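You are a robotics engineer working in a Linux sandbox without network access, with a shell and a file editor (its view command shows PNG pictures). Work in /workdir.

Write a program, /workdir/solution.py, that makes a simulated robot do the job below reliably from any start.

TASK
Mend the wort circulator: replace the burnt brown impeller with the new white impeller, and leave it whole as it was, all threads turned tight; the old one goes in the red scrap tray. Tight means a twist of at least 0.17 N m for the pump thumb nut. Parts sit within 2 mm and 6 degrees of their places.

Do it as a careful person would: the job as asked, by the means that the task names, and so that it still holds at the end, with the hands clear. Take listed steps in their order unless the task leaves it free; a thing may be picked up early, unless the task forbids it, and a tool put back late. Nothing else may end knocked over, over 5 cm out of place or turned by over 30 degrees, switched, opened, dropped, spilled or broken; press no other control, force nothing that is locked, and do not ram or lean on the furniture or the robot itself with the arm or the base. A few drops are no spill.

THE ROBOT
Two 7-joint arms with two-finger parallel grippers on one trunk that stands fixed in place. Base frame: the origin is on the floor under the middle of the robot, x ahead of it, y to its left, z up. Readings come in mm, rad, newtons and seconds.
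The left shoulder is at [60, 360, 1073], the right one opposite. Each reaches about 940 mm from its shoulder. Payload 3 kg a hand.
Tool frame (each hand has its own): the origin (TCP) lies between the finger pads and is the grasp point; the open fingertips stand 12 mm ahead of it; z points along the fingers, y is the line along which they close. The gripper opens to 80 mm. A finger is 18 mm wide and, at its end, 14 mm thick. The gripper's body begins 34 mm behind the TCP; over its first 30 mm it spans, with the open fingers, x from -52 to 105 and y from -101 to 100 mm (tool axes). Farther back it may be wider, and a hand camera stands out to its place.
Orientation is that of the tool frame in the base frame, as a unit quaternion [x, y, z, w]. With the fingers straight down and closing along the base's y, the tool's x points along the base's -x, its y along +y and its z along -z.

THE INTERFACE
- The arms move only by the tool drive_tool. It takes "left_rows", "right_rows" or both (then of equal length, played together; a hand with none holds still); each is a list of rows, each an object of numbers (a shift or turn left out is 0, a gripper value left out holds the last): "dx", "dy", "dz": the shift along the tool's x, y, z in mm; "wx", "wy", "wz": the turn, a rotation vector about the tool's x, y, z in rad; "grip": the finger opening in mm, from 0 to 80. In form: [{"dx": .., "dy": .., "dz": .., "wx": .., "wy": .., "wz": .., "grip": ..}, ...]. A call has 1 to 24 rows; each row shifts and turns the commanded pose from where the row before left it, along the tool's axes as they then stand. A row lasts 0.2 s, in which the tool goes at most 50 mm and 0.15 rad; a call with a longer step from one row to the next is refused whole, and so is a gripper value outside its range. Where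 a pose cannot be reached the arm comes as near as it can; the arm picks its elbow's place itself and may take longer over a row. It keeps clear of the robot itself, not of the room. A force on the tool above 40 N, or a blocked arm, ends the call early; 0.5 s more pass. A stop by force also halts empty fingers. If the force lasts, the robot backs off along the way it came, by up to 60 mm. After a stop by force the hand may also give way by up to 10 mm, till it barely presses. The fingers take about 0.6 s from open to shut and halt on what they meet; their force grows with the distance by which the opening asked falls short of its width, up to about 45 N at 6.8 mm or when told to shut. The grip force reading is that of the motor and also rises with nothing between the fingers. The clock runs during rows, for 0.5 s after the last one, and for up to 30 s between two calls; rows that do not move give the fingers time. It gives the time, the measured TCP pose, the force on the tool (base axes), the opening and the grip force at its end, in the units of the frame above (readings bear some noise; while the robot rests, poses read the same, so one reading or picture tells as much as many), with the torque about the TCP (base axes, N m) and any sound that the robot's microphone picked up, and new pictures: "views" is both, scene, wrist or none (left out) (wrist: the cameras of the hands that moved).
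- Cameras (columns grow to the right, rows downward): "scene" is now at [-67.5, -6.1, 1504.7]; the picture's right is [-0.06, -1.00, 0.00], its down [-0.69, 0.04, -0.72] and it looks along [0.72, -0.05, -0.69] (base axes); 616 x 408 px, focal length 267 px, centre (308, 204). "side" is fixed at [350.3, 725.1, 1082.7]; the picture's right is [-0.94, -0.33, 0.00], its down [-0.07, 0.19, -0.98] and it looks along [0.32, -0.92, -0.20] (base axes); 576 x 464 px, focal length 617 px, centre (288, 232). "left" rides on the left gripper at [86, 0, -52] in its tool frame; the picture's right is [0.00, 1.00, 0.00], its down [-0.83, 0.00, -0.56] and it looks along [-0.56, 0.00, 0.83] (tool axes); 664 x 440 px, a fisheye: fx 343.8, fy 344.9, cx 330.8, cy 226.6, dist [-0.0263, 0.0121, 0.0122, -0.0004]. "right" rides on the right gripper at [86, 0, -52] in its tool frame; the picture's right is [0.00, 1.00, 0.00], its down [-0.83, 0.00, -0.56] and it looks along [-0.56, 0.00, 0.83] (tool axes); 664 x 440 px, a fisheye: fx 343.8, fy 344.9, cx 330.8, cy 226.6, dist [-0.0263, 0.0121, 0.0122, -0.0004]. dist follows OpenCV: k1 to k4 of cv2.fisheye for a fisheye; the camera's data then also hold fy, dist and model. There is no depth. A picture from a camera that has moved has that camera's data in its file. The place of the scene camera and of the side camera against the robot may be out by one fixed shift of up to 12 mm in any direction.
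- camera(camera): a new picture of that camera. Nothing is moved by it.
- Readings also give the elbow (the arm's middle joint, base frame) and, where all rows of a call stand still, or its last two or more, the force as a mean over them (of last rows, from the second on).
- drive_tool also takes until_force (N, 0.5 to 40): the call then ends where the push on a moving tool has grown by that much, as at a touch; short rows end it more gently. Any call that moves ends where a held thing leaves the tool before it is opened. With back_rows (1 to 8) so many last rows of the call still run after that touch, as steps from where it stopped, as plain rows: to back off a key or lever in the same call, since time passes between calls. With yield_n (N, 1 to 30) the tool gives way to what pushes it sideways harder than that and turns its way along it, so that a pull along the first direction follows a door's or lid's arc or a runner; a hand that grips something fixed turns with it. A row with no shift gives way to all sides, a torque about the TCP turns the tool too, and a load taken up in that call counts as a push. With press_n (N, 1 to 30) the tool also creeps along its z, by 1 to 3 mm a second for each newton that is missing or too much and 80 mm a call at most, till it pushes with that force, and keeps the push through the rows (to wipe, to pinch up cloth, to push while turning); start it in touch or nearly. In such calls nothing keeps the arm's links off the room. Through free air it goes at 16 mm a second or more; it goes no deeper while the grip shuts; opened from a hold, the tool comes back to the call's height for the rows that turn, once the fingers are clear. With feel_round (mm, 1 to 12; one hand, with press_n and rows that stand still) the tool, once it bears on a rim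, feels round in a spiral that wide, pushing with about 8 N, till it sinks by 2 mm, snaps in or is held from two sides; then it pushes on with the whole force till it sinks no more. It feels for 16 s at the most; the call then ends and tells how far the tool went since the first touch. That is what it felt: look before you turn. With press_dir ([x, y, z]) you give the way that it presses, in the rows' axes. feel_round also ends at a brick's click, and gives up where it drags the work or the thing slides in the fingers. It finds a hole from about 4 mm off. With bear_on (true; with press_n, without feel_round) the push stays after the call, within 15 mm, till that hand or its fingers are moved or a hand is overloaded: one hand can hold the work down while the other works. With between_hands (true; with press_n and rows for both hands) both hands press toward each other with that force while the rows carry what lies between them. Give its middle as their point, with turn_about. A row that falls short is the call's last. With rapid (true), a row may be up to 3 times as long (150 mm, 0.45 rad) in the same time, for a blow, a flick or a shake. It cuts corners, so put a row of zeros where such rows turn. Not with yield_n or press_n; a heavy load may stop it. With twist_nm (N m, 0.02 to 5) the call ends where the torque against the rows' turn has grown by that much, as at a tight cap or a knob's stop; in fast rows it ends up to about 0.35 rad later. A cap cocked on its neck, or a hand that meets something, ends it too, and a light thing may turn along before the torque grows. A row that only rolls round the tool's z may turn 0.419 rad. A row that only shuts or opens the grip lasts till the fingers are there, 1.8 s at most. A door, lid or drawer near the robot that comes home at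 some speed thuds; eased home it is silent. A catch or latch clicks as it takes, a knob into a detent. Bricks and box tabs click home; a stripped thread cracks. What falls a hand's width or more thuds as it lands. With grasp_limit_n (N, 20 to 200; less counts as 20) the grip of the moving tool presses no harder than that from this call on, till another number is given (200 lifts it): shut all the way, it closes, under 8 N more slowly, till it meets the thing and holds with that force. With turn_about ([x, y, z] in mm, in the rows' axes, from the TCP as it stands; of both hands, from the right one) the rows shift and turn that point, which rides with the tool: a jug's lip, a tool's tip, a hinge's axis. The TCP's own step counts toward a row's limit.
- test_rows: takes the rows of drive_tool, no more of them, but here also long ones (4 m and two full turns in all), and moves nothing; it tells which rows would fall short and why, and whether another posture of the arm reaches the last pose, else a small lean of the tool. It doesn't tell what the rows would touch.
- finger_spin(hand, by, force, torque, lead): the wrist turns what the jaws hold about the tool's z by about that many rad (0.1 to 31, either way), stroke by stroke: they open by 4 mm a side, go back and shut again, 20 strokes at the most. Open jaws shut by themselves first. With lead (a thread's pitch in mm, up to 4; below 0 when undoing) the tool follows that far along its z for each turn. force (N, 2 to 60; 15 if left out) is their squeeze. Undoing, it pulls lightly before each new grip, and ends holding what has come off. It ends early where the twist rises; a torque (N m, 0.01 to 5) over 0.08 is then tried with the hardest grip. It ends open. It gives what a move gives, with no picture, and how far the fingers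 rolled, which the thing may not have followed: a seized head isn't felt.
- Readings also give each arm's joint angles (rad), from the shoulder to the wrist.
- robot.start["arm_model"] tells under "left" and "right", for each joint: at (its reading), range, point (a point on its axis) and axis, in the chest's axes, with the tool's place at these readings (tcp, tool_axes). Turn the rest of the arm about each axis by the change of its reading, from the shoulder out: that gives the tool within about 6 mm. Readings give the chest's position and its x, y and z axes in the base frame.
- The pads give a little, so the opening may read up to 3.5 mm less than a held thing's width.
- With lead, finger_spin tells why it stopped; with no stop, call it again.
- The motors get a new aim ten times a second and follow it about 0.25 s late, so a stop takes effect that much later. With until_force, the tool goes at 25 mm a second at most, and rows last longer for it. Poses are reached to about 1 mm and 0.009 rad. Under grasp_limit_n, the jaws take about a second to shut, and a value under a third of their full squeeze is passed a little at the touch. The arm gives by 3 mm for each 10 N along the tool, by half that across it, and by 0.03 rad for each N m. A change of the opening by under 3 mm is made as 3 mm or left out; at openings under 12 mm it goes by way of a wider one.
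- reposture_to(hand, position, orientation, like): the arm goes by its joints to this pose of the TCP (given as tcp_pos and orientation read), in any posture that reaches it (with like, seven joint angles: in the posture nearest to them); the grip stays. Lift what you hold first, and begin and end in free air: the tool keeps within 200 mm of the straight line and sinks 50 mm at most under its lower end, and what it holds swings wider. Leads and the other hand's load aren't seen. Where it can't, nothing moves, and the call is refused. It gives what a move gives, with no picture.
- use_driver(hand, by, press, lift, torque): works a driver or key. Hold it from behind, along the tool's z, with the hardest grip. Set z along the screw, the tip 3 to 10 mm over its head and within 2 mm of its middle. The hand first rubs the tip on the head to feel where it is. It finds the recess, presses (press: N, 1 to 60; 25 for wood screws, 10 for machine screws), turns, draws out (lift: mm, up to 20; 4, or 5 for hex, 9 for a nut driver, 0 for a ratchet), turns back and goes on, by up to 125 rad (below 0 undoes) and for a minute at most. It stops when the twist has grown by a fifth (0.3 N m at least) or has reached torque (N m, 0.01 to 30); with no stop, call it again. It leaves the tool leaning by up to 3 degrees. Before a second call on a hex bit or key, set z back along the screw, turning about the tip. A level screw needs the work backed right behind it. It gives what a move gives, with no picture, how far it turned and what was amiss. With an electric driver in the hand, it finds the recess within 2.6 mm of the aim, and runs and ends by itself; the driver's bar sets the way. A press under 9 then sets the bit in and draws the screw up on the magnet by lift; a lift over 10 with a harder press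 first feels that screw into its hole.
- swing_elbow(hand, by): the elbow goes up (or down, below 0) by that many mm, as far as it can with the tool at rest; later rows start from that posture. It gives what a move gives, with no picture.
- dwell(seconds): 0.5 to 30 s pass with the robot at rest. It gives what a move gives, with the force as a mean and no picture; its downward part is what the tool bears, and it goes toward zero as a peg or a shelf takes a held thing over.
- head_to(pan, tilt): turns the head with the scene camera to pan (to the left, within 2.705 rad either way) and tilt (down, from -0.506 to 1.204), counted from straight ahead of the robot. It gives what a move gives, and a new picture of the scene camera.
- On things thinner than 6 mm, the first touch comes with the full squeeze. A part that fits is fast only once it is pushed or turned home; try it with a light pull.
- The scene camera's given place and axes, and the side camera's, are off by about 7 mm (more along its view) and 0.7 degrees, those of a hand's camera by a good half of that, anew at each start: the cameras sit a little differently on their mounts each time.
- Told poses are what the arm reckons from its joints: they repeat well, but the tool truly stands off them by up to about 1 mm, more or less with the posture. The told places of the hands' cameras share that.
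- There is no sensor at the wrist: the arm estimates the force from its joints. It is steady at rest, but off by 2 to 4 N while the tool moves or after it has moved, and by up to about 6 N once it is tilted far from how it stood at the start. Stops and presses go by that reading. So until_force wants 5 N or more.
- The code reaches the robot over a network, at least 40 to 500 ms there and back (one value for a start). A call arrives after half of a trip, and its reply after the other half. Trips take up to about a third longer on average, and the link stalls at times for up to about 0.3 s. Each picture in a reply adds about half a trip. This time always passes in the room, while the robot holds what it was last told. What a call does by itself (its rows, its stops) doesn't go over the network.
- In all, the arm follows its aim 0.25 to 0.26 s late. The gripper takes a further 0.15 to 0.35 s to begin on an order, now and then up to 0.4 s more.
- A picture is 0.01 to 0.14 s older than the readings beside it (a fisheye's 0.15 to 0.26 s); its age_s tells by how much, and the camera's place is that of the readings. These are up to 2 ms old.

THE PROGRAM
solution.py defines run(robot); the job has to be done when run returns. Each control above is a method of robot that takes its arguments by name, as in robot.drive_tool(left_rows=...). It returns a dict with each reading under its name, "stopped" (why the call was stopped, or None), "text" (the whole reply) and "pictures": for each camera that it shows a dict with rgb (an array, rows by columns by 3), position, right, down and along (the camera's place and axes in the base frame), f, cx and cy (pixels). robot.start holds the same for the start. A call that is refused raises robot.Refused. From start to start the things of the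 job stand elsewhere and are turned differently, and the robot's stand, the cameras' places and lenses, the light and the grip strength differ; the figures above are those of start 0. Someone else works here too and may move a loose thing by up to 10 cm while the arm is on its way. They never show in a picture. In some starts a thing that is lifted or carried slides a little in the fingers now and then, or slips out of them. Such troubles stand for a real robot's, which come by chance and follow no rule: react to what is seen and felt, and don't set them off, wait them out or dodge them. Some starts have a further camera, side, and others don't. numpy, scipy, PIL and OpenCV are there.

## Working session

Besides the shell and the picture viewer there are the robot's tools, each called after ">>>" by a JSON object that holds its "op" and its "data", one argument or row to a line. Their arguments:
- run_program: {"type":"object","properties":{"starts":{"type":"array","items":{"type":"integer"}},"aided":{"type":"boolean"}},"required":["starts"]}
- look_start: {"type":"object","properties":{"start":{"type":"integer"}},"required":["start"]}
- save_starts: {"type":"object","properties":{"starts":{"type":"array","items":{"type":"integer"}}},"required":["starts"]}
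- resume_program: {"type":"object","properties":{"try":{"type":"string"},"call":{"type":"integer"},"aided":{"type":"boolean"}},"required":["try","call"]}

Start 0 reads:
clock: 0.0
left_tcp_pos: [515.6, 260.7, 1130.9]
left_orientation: [0.0, 1.0, 0.0, 0.0]
left_contact_force: [0.0, -0.1, 0.0]
left_ft_torque: [0.01, -0.01, 0.02]
left_opening: 80.0
left_finger_force: 0.0
left_joint angles: [0.113, -0.286, 0.091, 2.225, 0.028, 1.203, 0.192]
left_elbow: [48.9, 354.1, 1399.0]
right_tcp_pos: [482.2, -191.1, 1043.9]
right_orientation: [0.0, 1.0, -0.001, 0.0]
right_contact_force: [0.0, 0.2, 0.1]
right_ft_torque: [-0.03, -0.02, 0.01]
right_opening: 80.0
right_finger_force: 0.1
right_joint angles: [0.225, -0.248, 0.152, 2.416, 0.042, 0.972, 0.349]
right_elbow: [58.2, -348.1, 1399.0]
chest position: [0.0, 0.1, 1073.1]
chest axes: [[1.0, -0.0004, 0.0], [0.0004, 1.0, 0.0], [0.0, 0.0, 1.0]]
head pan, tilt: [-0.063, 0.766]
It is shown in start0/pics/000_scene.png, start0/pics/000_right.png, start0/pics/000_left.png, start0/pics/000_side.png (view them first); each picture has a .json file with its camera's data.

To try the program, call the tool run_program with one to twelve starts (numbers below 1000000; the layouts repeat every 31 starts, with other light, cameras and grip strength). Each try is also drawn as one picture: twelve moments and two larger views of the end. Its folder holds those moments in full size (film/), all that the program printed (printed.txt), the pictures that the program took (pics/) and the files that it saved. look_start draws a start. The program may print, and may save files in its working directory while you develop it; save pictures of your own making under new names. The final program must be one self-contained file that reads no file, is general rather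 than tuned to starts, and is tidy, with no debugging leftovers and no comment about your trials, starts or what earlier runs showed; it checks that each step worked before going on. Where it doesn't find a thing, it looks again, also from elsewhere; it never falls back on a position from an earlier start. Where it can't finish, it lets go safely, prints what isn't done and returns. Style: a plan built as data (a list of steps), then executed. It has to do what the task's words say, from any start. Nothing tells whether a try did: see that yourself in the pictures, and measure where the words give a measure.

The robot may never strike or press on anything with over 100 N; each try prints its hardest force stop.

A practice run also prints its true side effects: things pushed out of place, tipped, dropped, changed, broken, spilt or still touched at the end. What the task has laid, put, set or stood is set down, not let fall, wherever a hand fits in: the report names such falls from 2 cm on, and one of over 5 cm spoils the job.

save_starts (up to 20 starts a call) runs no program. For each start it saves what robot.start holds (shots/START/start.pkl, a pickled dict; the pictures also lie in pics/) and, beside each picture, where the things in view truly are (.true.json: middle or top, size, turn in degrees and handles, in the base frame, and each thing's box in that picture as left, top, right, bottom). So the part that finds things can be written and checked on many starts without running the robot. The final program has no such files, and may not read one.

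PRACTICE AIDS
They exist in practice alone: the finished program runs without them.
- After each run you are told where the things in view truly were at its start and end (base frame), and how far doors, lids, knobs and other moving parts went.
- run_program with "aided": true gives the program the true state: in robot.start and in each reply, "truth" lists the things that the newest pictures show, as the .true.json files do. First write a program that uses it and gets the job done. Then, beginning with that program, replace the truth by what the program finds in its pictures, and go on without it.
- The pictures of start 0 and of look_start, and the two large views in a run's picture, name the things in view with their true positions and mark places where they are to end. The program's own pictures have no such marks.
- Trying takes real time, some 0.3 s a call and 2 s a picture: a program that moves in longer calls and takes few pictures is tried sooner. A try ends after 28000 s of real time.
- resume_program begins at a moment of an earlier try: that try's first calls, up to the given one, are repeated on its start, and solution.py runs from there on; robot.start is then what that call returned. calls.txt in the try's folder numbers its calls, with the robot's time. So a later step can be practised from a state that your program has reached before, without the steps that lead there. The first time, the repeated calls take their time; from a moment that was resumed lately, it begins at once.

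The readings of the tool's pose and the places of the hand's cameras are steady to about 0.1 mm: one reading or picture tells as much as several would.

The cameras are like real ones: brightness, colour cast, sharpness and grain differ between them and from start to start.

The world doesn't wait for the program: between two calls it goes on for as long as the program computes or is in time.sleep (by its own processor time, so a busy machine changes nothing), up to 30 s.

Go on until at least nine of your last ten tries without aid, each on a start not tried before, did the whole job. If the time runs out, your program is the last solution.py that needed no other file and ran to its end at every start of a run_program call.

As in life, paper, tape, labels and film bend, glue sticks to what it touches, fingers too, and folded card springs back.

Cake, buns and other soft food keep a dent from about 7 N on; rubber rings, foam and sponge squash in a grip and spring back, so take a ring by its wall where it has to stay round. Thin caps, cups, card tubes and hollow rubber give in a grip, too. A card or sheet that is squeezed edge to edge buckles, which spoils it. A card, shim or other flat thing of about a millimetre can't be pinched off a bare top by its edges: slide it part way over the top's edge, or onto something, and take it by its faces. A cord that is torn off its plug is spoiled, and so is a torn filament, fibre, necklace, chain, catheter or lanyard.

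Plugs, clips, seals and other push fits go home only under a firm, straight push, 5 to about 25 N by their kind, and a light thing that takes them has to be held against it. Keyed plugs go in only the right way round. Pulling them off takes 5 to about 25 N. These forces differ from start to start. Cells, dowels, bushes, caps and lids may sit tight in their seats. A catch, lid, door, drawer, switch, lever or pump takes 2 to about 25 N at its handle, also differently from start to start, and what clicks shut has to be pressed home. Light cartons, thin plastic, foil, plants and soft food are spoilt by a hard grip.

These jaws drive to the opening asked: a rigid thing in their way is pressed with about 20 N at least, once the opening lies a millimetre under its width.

```bash
cd /workdir; ls -laR . | head -60; cat start0/pics/*.json; nproc; free -g; python3 -c "import cv2, scipy, numpy; print(cv2.__version__, scipy.__version__, numpy.__version__)"
```

```text
.:
total 16
drwxr-xr-x  4 agent agent 4096 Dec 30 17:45 .
drwxr-xr-x 22 root  root  4096 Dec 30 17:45 ..
drwxr-xr-x  2 agent agent 4096 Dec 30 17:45 pics
drwxr-xr-x  3 agent agent 4096 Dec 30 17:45 start0

./pics:
total 8
drwxr-xr-x 2 agent agent 4096 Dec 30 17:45 .
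drwxr-xr-x 4 agent agent 4096 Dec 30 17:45 ..

./start0:
total 12
drwxr-xr-x 3 agent agent 4096 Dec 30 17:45 .
drwxr-xr-x 4 agent agent 4096 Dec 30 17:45 ..
drwxr-xr-x 2 agent agent 4096 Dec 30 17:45 pics

./start0/pics:
total 1444
drwxr-xr-x 2 agent agent   4096 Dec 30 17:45 .
drwxr-xr-x 3 agent agent   4096 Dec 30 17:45 ..
-rw-r--r-- 1 agent agent    269 Jan  1  1970 000_left.json
-rw-r--r-- 1 agent agent 332161 Jan  1  1970 000_left.png
-rw-r--r-- 1 agent agent    273 Jan  1  1970 000_right.json
-rw-r--r-- 1 agent agent 346957 Jan  1  1970 000_right.png
-rw-r--r-- 1 agent agent    194 Jan  1  1970 000_scene.json
-rw-r--r-- 1 agent agent 349500 Jan  1  1970 000_scene.png
-rw-r--r-- 1 agent agent    196 Jan  1  1970 000_side.json
-rw-r--r-- 1 agent agent 416725 Jan  1  1970 000_side.png
{"position": [429.6, 261.1, 1182.8], "right": [0.0014, 1.0, 0.0007], "down": [0.8278, -0.0016, 0.561], "along": [0.561, -0.0002, -0.8278], "f": 343.8, "cx": 330.8, "cy": 226.6, "fy": 344.9, "dist": [-0.0263, 0.0121, 0.0122, -0.0004], "model": "fisheye", "age_s": 0.193}{"position": [395.4, -190.1, 1095.0], "right": [0.0014, 1.0, -0.0012], "down": [0.8275, -0.0004, 0.5615], "along": [0.5615, -0.0018, -0.8275], "f": 343.8, "cx": 330.8, "cy": 226.6, "fy": 344.9, "dist": [-0.0263, 0.0121, 0.0122, -0.0004], "model": "fisheye", "age_s": 0.169}{"position": [-67.5, -6.1, 1504.7], "right": [-0.0636, -0.998, 0.0], "down": [-0.692, 0.0441, -0.7205], "along": [0.7191, -0.0458, -0.6934], "f": 267.3, "cx": 308.0, "cy": 204.0, "age_s": 0.087}{"position": [350.3, 725.1, 1082.7], "right": [-0.9437, -0.3309, 0.0], "down": [-0.0675, 0.1924, -0.979], "along": [0.3239, -0.9238, -0.2039], "f": 616.8, "cx": 288.0, "cy": 232.0, "age_s": 0.084}2
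               total        used        free      shared  buff/cache   available
Mem:               3           0           3           0           0           3
Swap:              0           0           0
4.12.0 1.16.1 2.3.5
```

View /workdir/start0/pics/000_scene.png

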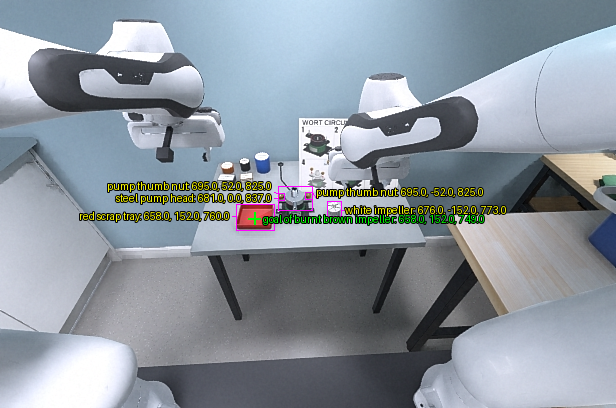

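View /workdir/start0/pics/000_right.png

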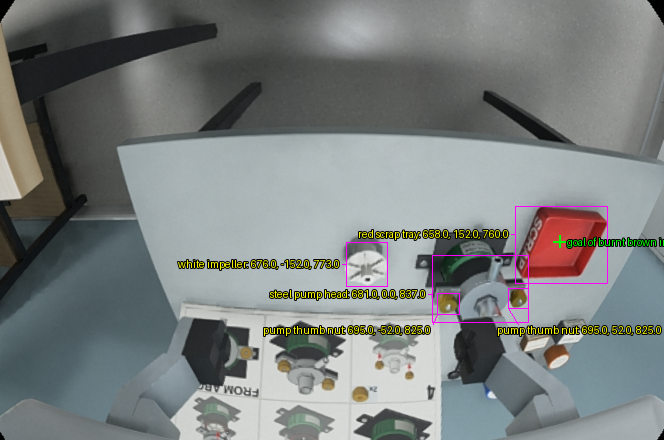

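View /workdir/start0/pics/000_left.png

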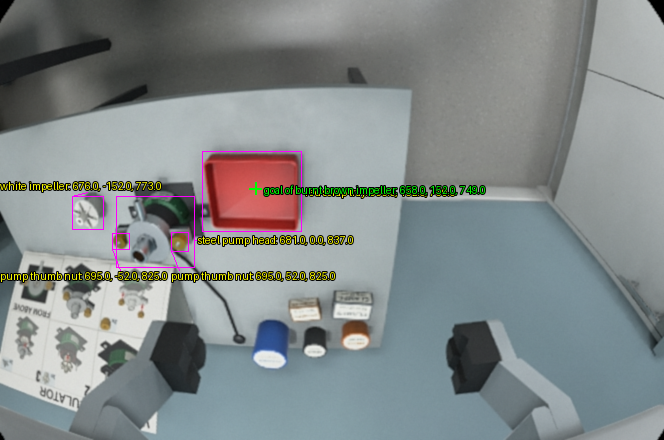

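View /workdir/start0/pics/000_side.png

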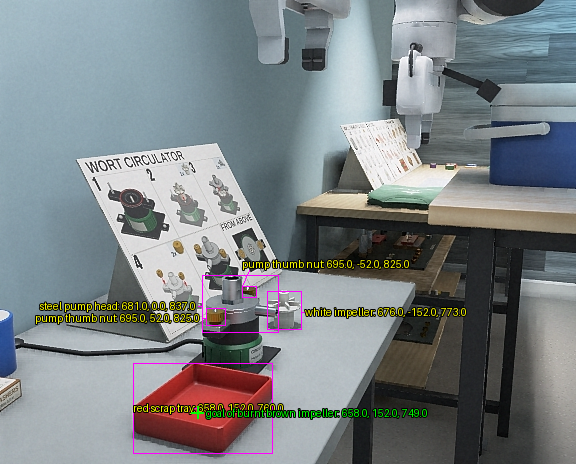

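>>> {"op": "save_starts", "data": {
  "starts": [0,1,2,3,4,5,6,7,8,9,10,11,12,13,14,15,16,17,18,19]
}}

```text
shots/0: start.pkl, pics/000_scene.true.json, pics/000_right.true.json, pics/000_left.true.json, pics/000_side.true.json
shots/1: start.pkl, pics/000_scene.true.json, pics/000_right.true.json, pics/000_left.true.json, pics/000_side.true.json
shots/2: start.pkl, pics/000_scene.true.json, pics/000_right.true.json, pics/000_left.true.json, pics/000_side.true.json
shots/3: start.pkl, pics/000_scene.true.json, pics/000_right.true.json, pics/000_left.true.json, pics/000_side.true.json
shots/4: start.pkl, pics/000_scene.true.json, pics/000_right.true.json, pics/000_left.true.json, pics/000_side.true.json
shots/5: start.pkl, pics/000_scene.true.json, pics/000_right.true.json, pics/000_left.true.json, pics/000_side.true.json
shots/6: start.pkl, pics/000_scene.true.json, pics/000_right.true.json, pics/000_left.true.json, pics/000_side.true.json
shots/7: start.pkl, pics/000_scene.true.json, pics/000_right.true.json, pics/000_left.true.json, pics/000_side.true.json
shots/8: start.pkl, pics/000_scene.true.json, pics/000_right.true.json, pics/000_left.true.json, pics/000_side.true.json
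shots/9: start.pkl, pics/000_scene.true.json, pics/000_right.true.json, pics/000_left.true.json, pics/000_side.true.json
shots/10: start.pkl, pics/000_scene.true.json, pics/000_right.true.json, pics/000_left.true.json, pics/000_side.true.json
shots/11: start.pkl, pics/000_scene.true.json, pics/000_right.true.json, pics/000_left.true.json, pics/000_side.true.json
shots/12: start.pkl, pics/000_scene.true.json, pics/000_right.true.json, pics/000_left.true.json, pics/000_side.true.json
shots/13: start.pkl, pics/000_scene.true.json, pics/000_right.true.json, pics/000_left.true.json, pics/000_side.true.json
shots/14: start.pkl, pics/000_scene.true.json, pics/000_right.true.json, pics/000_left.true.json, pics/000_side.true.json
shots/15: start.pkl, pics/000_scene.true.json, pics/000_right.true.json, pics/000_left.true.json, pics/000_side.true.json
shots/16: start.pkl, pics/000_scene.true.json, pics/000_right.true.json, pics/000_left.true.json, pics/000_side.true.json
shots/17: start.pkl, pics/000_scene.true.json, pics/000_right.true.json, pics/000_left.true.json, pics/000_side.true.json
shots/18: start.pkl, pics/000_scene.true.json, pics/000_right.true.json, pics/000_left.true.json, pics/000_side.true.json
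shots/19: start.pkl, pics/000_scene.true.json, pics/000_right.true.json, pics/000_left.true.json, pics/000_side.true.json
```

>>> {"op": "save_starts", "data": {
  "starts": [20,21,22,23,24,25,26,27,28,29,30,31,32,33,34,35,36,37,38,39]
}}

```text
shots/20: start.pkl, pics/000_scene.true.json, pics/000_right.true.json, pics/000_left.true.json, pics/000_side.true.json
shots/21: start.pkl, pics/000_scene.true.json, pics/000_right.true.json, pics/000_left.true.json, pics/000_side.true.json
shots/22: start.pkl, pics/000_scene.true.json, pics/000_right.true.json, pics/000_left.true.json, pics/000_side.true.json
shots/23: start.pkl, pics/000_scene.true.json, pics/000_right.true.json, pics/000_left.true.json, pics/000_side.true.json
shots/24: start.pkl, pics/000_scene.true.json, pics/000_right.true.json, pics/000_left.true.json, pics/000_side.true.json
shots/25: start.pkl, pics/000_scene.true.json, pics/000_right.true.json, pics/000_left.true.json, pics/000_side.true.json
shots/26: start.pkl, pics/000_scene.true.json, pics/000_right.true.json, pics/000_left.true.json, pics/000_side.true.json
shots/27: start.pkl, pics/000_scene.true.json, pics/000_right.true.json, pics/000_left.true.json, pics/000_side.true.json
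shots/28: start.pkl, pics/000_scene.true.json, pics/000_right.true.json, pics/000_left.true.json, pics/000_side.true.json
shots/29: start.pkl, pics/000_scene.true.json, pics/000_right.true.json, pics/000_left.true.json, pics/000_side.true.json
shots/30: start.pkl, pics/000_scene.true.json, pics/000_right.true.json, pics/000_left.true.json, pics/000_side.true.json
shots/31: start.pkl, pics/000_scene.true.json, pics/000_right.true.json, pics/000_left.true.json, pics/000_side.true.json
shots/32: start.pkl, pics/000_scene.true.json, pics/000_right.true.json, pics/000_left.true.json, pics/000_side.true.json
shots/33: start.pkl, pics/000_scene.true.json, pics/000_right.true.json, pics/000_left.true.json, pics/000_side.true.json
shots/34: start.pkl, pics/000_scene.true.json, pics/000_right.true.json, pics/000_left.true.json, pics/000_side.true.json
shots/35: start.pkl, pics/000_scene.true.json, pics/000_right.true.json, pics/000_left.true.json, pics/000_side.true.json
shots/36: start.pkl, pics/000_scene.true.json, pics/000_right.true.json, pics/000_left.true.json, pics/000_side.true.json
shots/37: start.pkl, pics/000_scene.true.json, pics/000_right.true.json, pics/000_left.true.json, pics/000_side.true.json
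shots/38: start.pkl, pics/000_scene.true.json, pics/000_right.true.json, pics/000_left.true.json, pics/000_side.true.json
shots/39: start.pkl, pics/000_scene.true.json, pics/000_right.true.json, pics/000_left.true.json, pics/000_side.true.json
```

```bash
cd /workdir; ls -R shots/0; for f in shots/0/pics/*.true.json; do echo $f; cat $f; echo; done; python3 -c "
import pickle
d=pickle.load(open('shots/0/start.pkl','rb'))
for k,v in d.items():
    if k=='pictures':
        for c,p in v.items(): print(c,{a:(b if a!='rgb' else b.shape) for a,b in p.items()})
    else: print(k,':',v)
"
```

```text
shots/0:
pics
start.pkl

shots/0/pics:
000_left.json
000_left.png
000_left.true.json
000_right.json
000_right.png
000_right.true.json
000_scene.json
000_scene.png
000_scene.true.json
000_side.json
000_side.png
000_side.true.json
shots/0/pics/000_left.true.json
{"time_s": 0.0, "things": [{"name": "white impeller", "centre": [676.0, -152.0, 773.0], "size": [53.0, 50.0, 56.0], "yaw": 129.0, "tilt": 0, "foot_top_z": [745.0, 801.0], "box": [72, 196, 103, 229]}, {"name": "steel pump head", "centre": [681.0, 0.0, 837.0], "size": [130.0, 100.0, 52.0], "yaw": -90.0, "tilt": 0, "foot_top_z": [811.0, 863.0], "box": [116, 196, 194, 267]}, {"name": "pump thumb nut", "centre": [695.0, 52.0, 825.0], "size": [24.0, 24.0, 16.0], "yaw": -90.0, "tilt": 0, "foot_top_z": [817.0, 833.0], "box": [171, 232, 188, 251]}, {"name": "pump thumb nut", "centre": [695.0, -52.0, 825.0], "size": [24.0, 24.0, 16.0], "yaw": -90.0, "tilt": 0, "foot_top_z": [817.0, 833.0], "box": [112, 233, 129, 249]}, {"name": "red scrap tray", "top": [658.0, 152.0, 749.0], "size": [96.0, 116.0], "yaw": -3.0}, {"name": "red scrap tray", "centre": [658.0, 152.0, 760.0], "size": [110.0, 130.0, 30.0], "yaw": -3.0, "tilt": 0, "foot_top_z":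 [745.0, 775.0], "box": [202, 151, 301, 231]}]}
shots/0/pics/000_right.true.json
{"time_s": 0.0, "things": [{"name": "white impeller", "centre": [676.0, -152.0, 773.0], "size": [53.0, 50.0, 56.0], "yaw": 129.0, "tilt": 0, "foot_top_z": [745.0, 801.0], "box": [346, 242, 387, 286]}, {"name": "steel pump head", "centre": [681.0, 0.0, 837.0], "size": [130.0, 100.0, 52.0], "yaw": -90.0, "tilt": 0, "foot_top_z": [811.0, 863.0], "box": [432, 255, 528, 322]}, {"name": "pump thumb nut", "centre": [695.0, 52.0, 825.0], "size": [24.0, 24.0, 16.0], "yaw": -90.0, "tilt": 0, "foot_top_z": [817.0, 833.0], "box": [508, 288, 528, 308]}, {"name": "pump thumb nut", "centre": [695.0, -52.0, 825.0], "size": [24.0, 24.0, 16.0], "yaw": -90.0, "tilt": 0, "foot_top_z": [817.0, 833.0], "box": [437, 293, 459, 314]}, {"name": "red scrap tray", "top": [658.0, 152.0, 749.0], "size": [96.0, 116.0], "yaw": -3.0}, {"name": "red scrap tray", "centre": [658.0, 152.0, 760.0], "size": [110.0, 130.0, 30.0], "yaw": -3.0, "tilt": 0, "foot_top_z": [745.0, 775.0], "box": [515, 206, 607, 283]}]}
shots/0/pics/000_scene.true.json
{"time_s": 0.0, "things": [{"name": "white impeller", "centre": [676.0, -152.0, 773.0], "size": [53.0, 50.0, 56.0], "yaw": 129.0, "tilt": 0, "foot_top_z": [745.0, 801.0], "box": [327, 201, 341, 216]}, {"name": "steel pump head", "centre": [681.0, 0.0, 837.0], "size": [130.0, 100.0, 52.0], "yaw": -90.0, "tilt": 0, "foot_top_z": [811.0, 863.0], "box": [278, 186, 312, 210]}, {"name": "pump thumb nut", "centre": [695.0, 52.0, 825.0], "size": [24.0, 24.0, 16.0], "yaw": -90.0, "tilt": 0, "foot_top_z": [817.0, 833.0], "box": [278, 193, 284, 200]}, {"name": "pump thumb nut", "centre": [695.0, -52.0, 825.0], "size": [24.0, 24.0, 16.0], "yaw": -90.0, "tilt": 0, "foot_top_z": [817.0, 833.0], "box": [305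, 192, 312, 199]}, {"name": "red scrap tray", "top": [658.0, 152.0, 749.0], "size": [96.0, 116.0], "yaw": -3.0}, {"name": "red scrap tray", "centre": [658.0, 152.0, 760.0], "size": [110.0, 130.0, 30.0], "yaw": -3.0, "tilt": 0, "foot_top_z": [745.0, 775.0], "box": [236, 204, 274, 230]}]}
shots/0/pics/000_side.true.json
{"time_s": 0.0, "things": [{"name": "white impeller", "centre": [676.0, -152.0, 773.0], "size": [53.0, 50.0, 56.0], "yaw": 129.0, "tilt": 0, "foot_top_z": [745.0, 801.0], "box": [267, 291, 301, 329]}, {"name": "steel pump head", "centre": [681.0, 0.0, 837.0], "size": [130.0, 100.0, 52.0], "yaw": -90.0, "tilt": 0, "foot_top_z": [811.0, 863.0], "box": [202, 275, 278, 332]}, {"name": "pump thumb nut", "centre": [695.0, 52.0, 825.0], "size": [24.0, 24.0, 16.0], "yaw": -90.0, "tilt": 0, "foot_top_z": [817.0, 833.0], "box": [206, 308, 225, 325]}, {"name": "pump thumb nut", "centre": [695.0, -52.0, 825.0], "size": [24.0, 24.0, 16.0], "yaw": -90.0, "tilt": 0, "foot_top_z": [817.0, 833.0], "box": [242, 286, 256, 297]}, {"name": "red scrap tray", "top": [658.0, 152.0, 749.0], "size": [96.0, 116.0], "yaw": -3.0}, {"name": "red scrap tray", "centre": [658.0, 152.0, 760.0], "size": [110.0, 130.0, 30.0], "yaw": -3.0, "tilt": 0, "foot_top_z": [745.0, 775.0], "box": [133, 363, 272, 453]}]}
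stopped : None
text : clock: 0.0
left_tcp_pos: [515.6, 260.7, 1130.9]
left_orientation: [0.0, 1.0, 0.0, 0.0]
left_contact_force: [0.0, -0.1, 0.0]
left_ft_torque: [0.01, -0.01, 0.02]
left_opening: 80.0
left_finger_force: 0.0
left_joint angles: [0.113, -0.286, 0.091, 2.225, 0.028, 1.203, 0.192]
left_elbow: [48.9, 354.1, 1399.0]
right_tcp_pos: [482.2, -191.1, 1043.9]
right_orientation: [0.0, 1.0, -0.001, 0.0]
right_contact_force: [0.0, 0.2, 0.1]
right_ft_torque: [-0.03, -0.02, 0.01]
right_opening: 80.0
right_finger_force: 0.1
right_joint angles: [0.225, -0.248, 0.152, 2.416, 0.042, 0.972, 0.349]
right_elbow: [58.2, -348.1, 1399.0]
chest position: [0.0, 0.1, 1073.1]
chest axes: [[1.0, -0.0004, 0.0], [0.0004, 1.0, 0.0], [0.0, 0.0, 1.0]]
head pan, tilt: [-0.063, 0.766]
clock : 0.0
left_tcp_pos : [515.6, 260.7, 1130.9]
left_orientation : [0.0, 1.0, 0.0, 0.0]
left_contact_force : [0.0, -0.1, 0.0]
left_ft_torque : [0.01, -0.01, 0.02]
left_opening : 80.0
left_finger_force : 0.0
left_joint angles : [0.113, -0.286, 0.091, 2.225, 0.028, 1.203, 0.192]
left_elbow : [48.9, 354.1, 1399.0]
right_tcp_pos : [482.2, -191.1, 1043.9]
right_orientation : [0.0, 1.0, -0.001, 0.0]
right_contact_force : [0.0, 0.2, 0.1]
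right_ft_torque : [-0.03, -0.02, 0.01]
right_opening : 80.0
right_finger_force : 0.1
right_joint angles : [0.225, -0.248, 0.152, 2.416, 0.042, 0.972, 0.349]
right_elbow : [58.2, -348.1, 1399.0]
chest position : [0.0, 0.1, 1073.1]
chest axes : [[1.0, -0.0004, 0.0], [0.0004, 1.0, 0.0], [0.0, 0.0, 1.0]]
head pan, tilt : [-0.063, 0.766]
scene {'position': array([ -67.5,   -6.1, 1504.7]), 'right': array([-0.0636, -0.998 ,  0.    ]), 'down': array([-0.692 ,  0.0441, -0.7205]), 'along': array([ 0.7191, -0.0458, -0.6934]), 'f': 267.3, 'cx': 308.0, 'cy': 204.0, 'age_s': 0.087, 'rgb': (408, 616, 3)}
right {'position': array([ 395.4, -190.1, 1095. ]), 'right': array([ 0.0014,  1.    , -0.0012]), 'down': array([ 8.275e-01, -4.000e-04,  5.615e-01]), 'along': array([ 0.5615, -0.0018, -0.8275]), 'f': 343.8, 'cx': 330.8, 'cy': 226.6, 'fy': 344.9, 'dist': array([-0.0263,  0.0121,  0.0122, -0.0004]), 'model': 'fisheye', 'age_s': 0.169, 'rgb': (440, 664, 3)}
left {'position': array([ 429.6,  261.1, 1182.8]), 'right': array([1.4e-03, 1.0e+00, 7.0e-04]), 'down': array([ 0.8278, -0.0016,  0.561 ]), 'along': array([ 5.610e-01, -2.000e-04, -8.278e-01]), 'f': 343.8, 'cx': 330.8, 'cy': 226.6, 'fy': 344.9, 'dist': array([-0.0263,  0.0121,  0.0122, -0.0004]), 'model': 'fisheye', 'age_s': 0.193, 'rgb': (440, 664, 3)}
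side {'position': array([ 350.3,  725.1, 1082.7]), 'right': array([-0.9437, -0.3309,  0.    ]), 'down': array([-0.0675,  0.1924, -0.979 ]), 'along': array([ 0.3239, -0.9238, -0.2039]), 'f': 616.8, 'cx': 288.0, 'cy': 232.0, 'age_s': 0.084, 'rgb': (464, 576, 3)}
arm_model : {'left': {'at': [0.11414, -0.28606, 0.09093, 2.2246, 0.0274, 1.20236, 0.19111], 'range': [[-2.86234, 2.86234], [-1.72788, 1.72788], [-2.86234, 2.86234], [0.10472, 3.03687], [-2.86234, 2.86234], [-0.57596, 3.12414], [-3.64774, 2.07694]], 'point': [[60.0, 360.0, 0.0], [60.0, 360.0, 0.0], [-28.6, 370.2, 303.2], [48.8, 353.7, 326.3], [429.2, 277.7, 264.9], [429.2, 277.7, 264.9], [515.6, 260.9, 157.9]], 'axis': [[0.0, 0.0, -1.0], [0.1139, 0.9935, 0.0], [0.2804, -0.0321, -0.9593], [0.2, 0.9795, 0.0256], [-0.9158, 0.1775, 0.3604], [0.1903, 0.9817, 0.0], [0.0002, 0.0, 1.0]], 'slides': [False, False, False, False, False, False, False], 'tcp': [515.6, 260.9, 57.9], 'tool_axes': [[-1.0, 0.0004, 0.0002], [0.0004, 1.0, 0.0], [-0.0002, 0.0, -1.0]]}, 'right': {'at': [0.2248, -0.24836, 0.15167, 2.41588, 0.04259, 0.9718, 0.34819], 'range': [[-2.86234, 2.86234], [-1.72788, 1.72788], [-2.86234, 2.86234], [0.10472, 3.03687], [-2.86234, 2.86234], [-0.57596, 3.12414], [-3.64774, 2.07694]], 'point': [[60.0, -360.0, 0.0], [60.0, -360.0, 0.0], [-15.7, -377.3, 306.3], [58.6, -347.5, 326.4], [399.3, -220.5, 177.9], [399.3, -220.5, 177.9], [482.1, -190.7, 70.9]], 'axis': [[0.0, 0.0, 1.0], [-0.223, 0.9748, 0.0], [-0.2396, -0.0548, 0.9693], [-0.3632, 0.931, -0.0371], [0.7768, 0.2805, -0.5639], [-0.341, 0.9401, -0.002], [0.0006, -0.0019, -1.0]], 'slides': [False, False, False, False, False, False, False], 'tcp': [482.1, -190.9, -29.1], 'tool_axes': [[-1.0, 0.0003, -0.0006], [0.0003, 1.0, -0.0019], [0.0006, -0.0019, -1.0]]}}
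```

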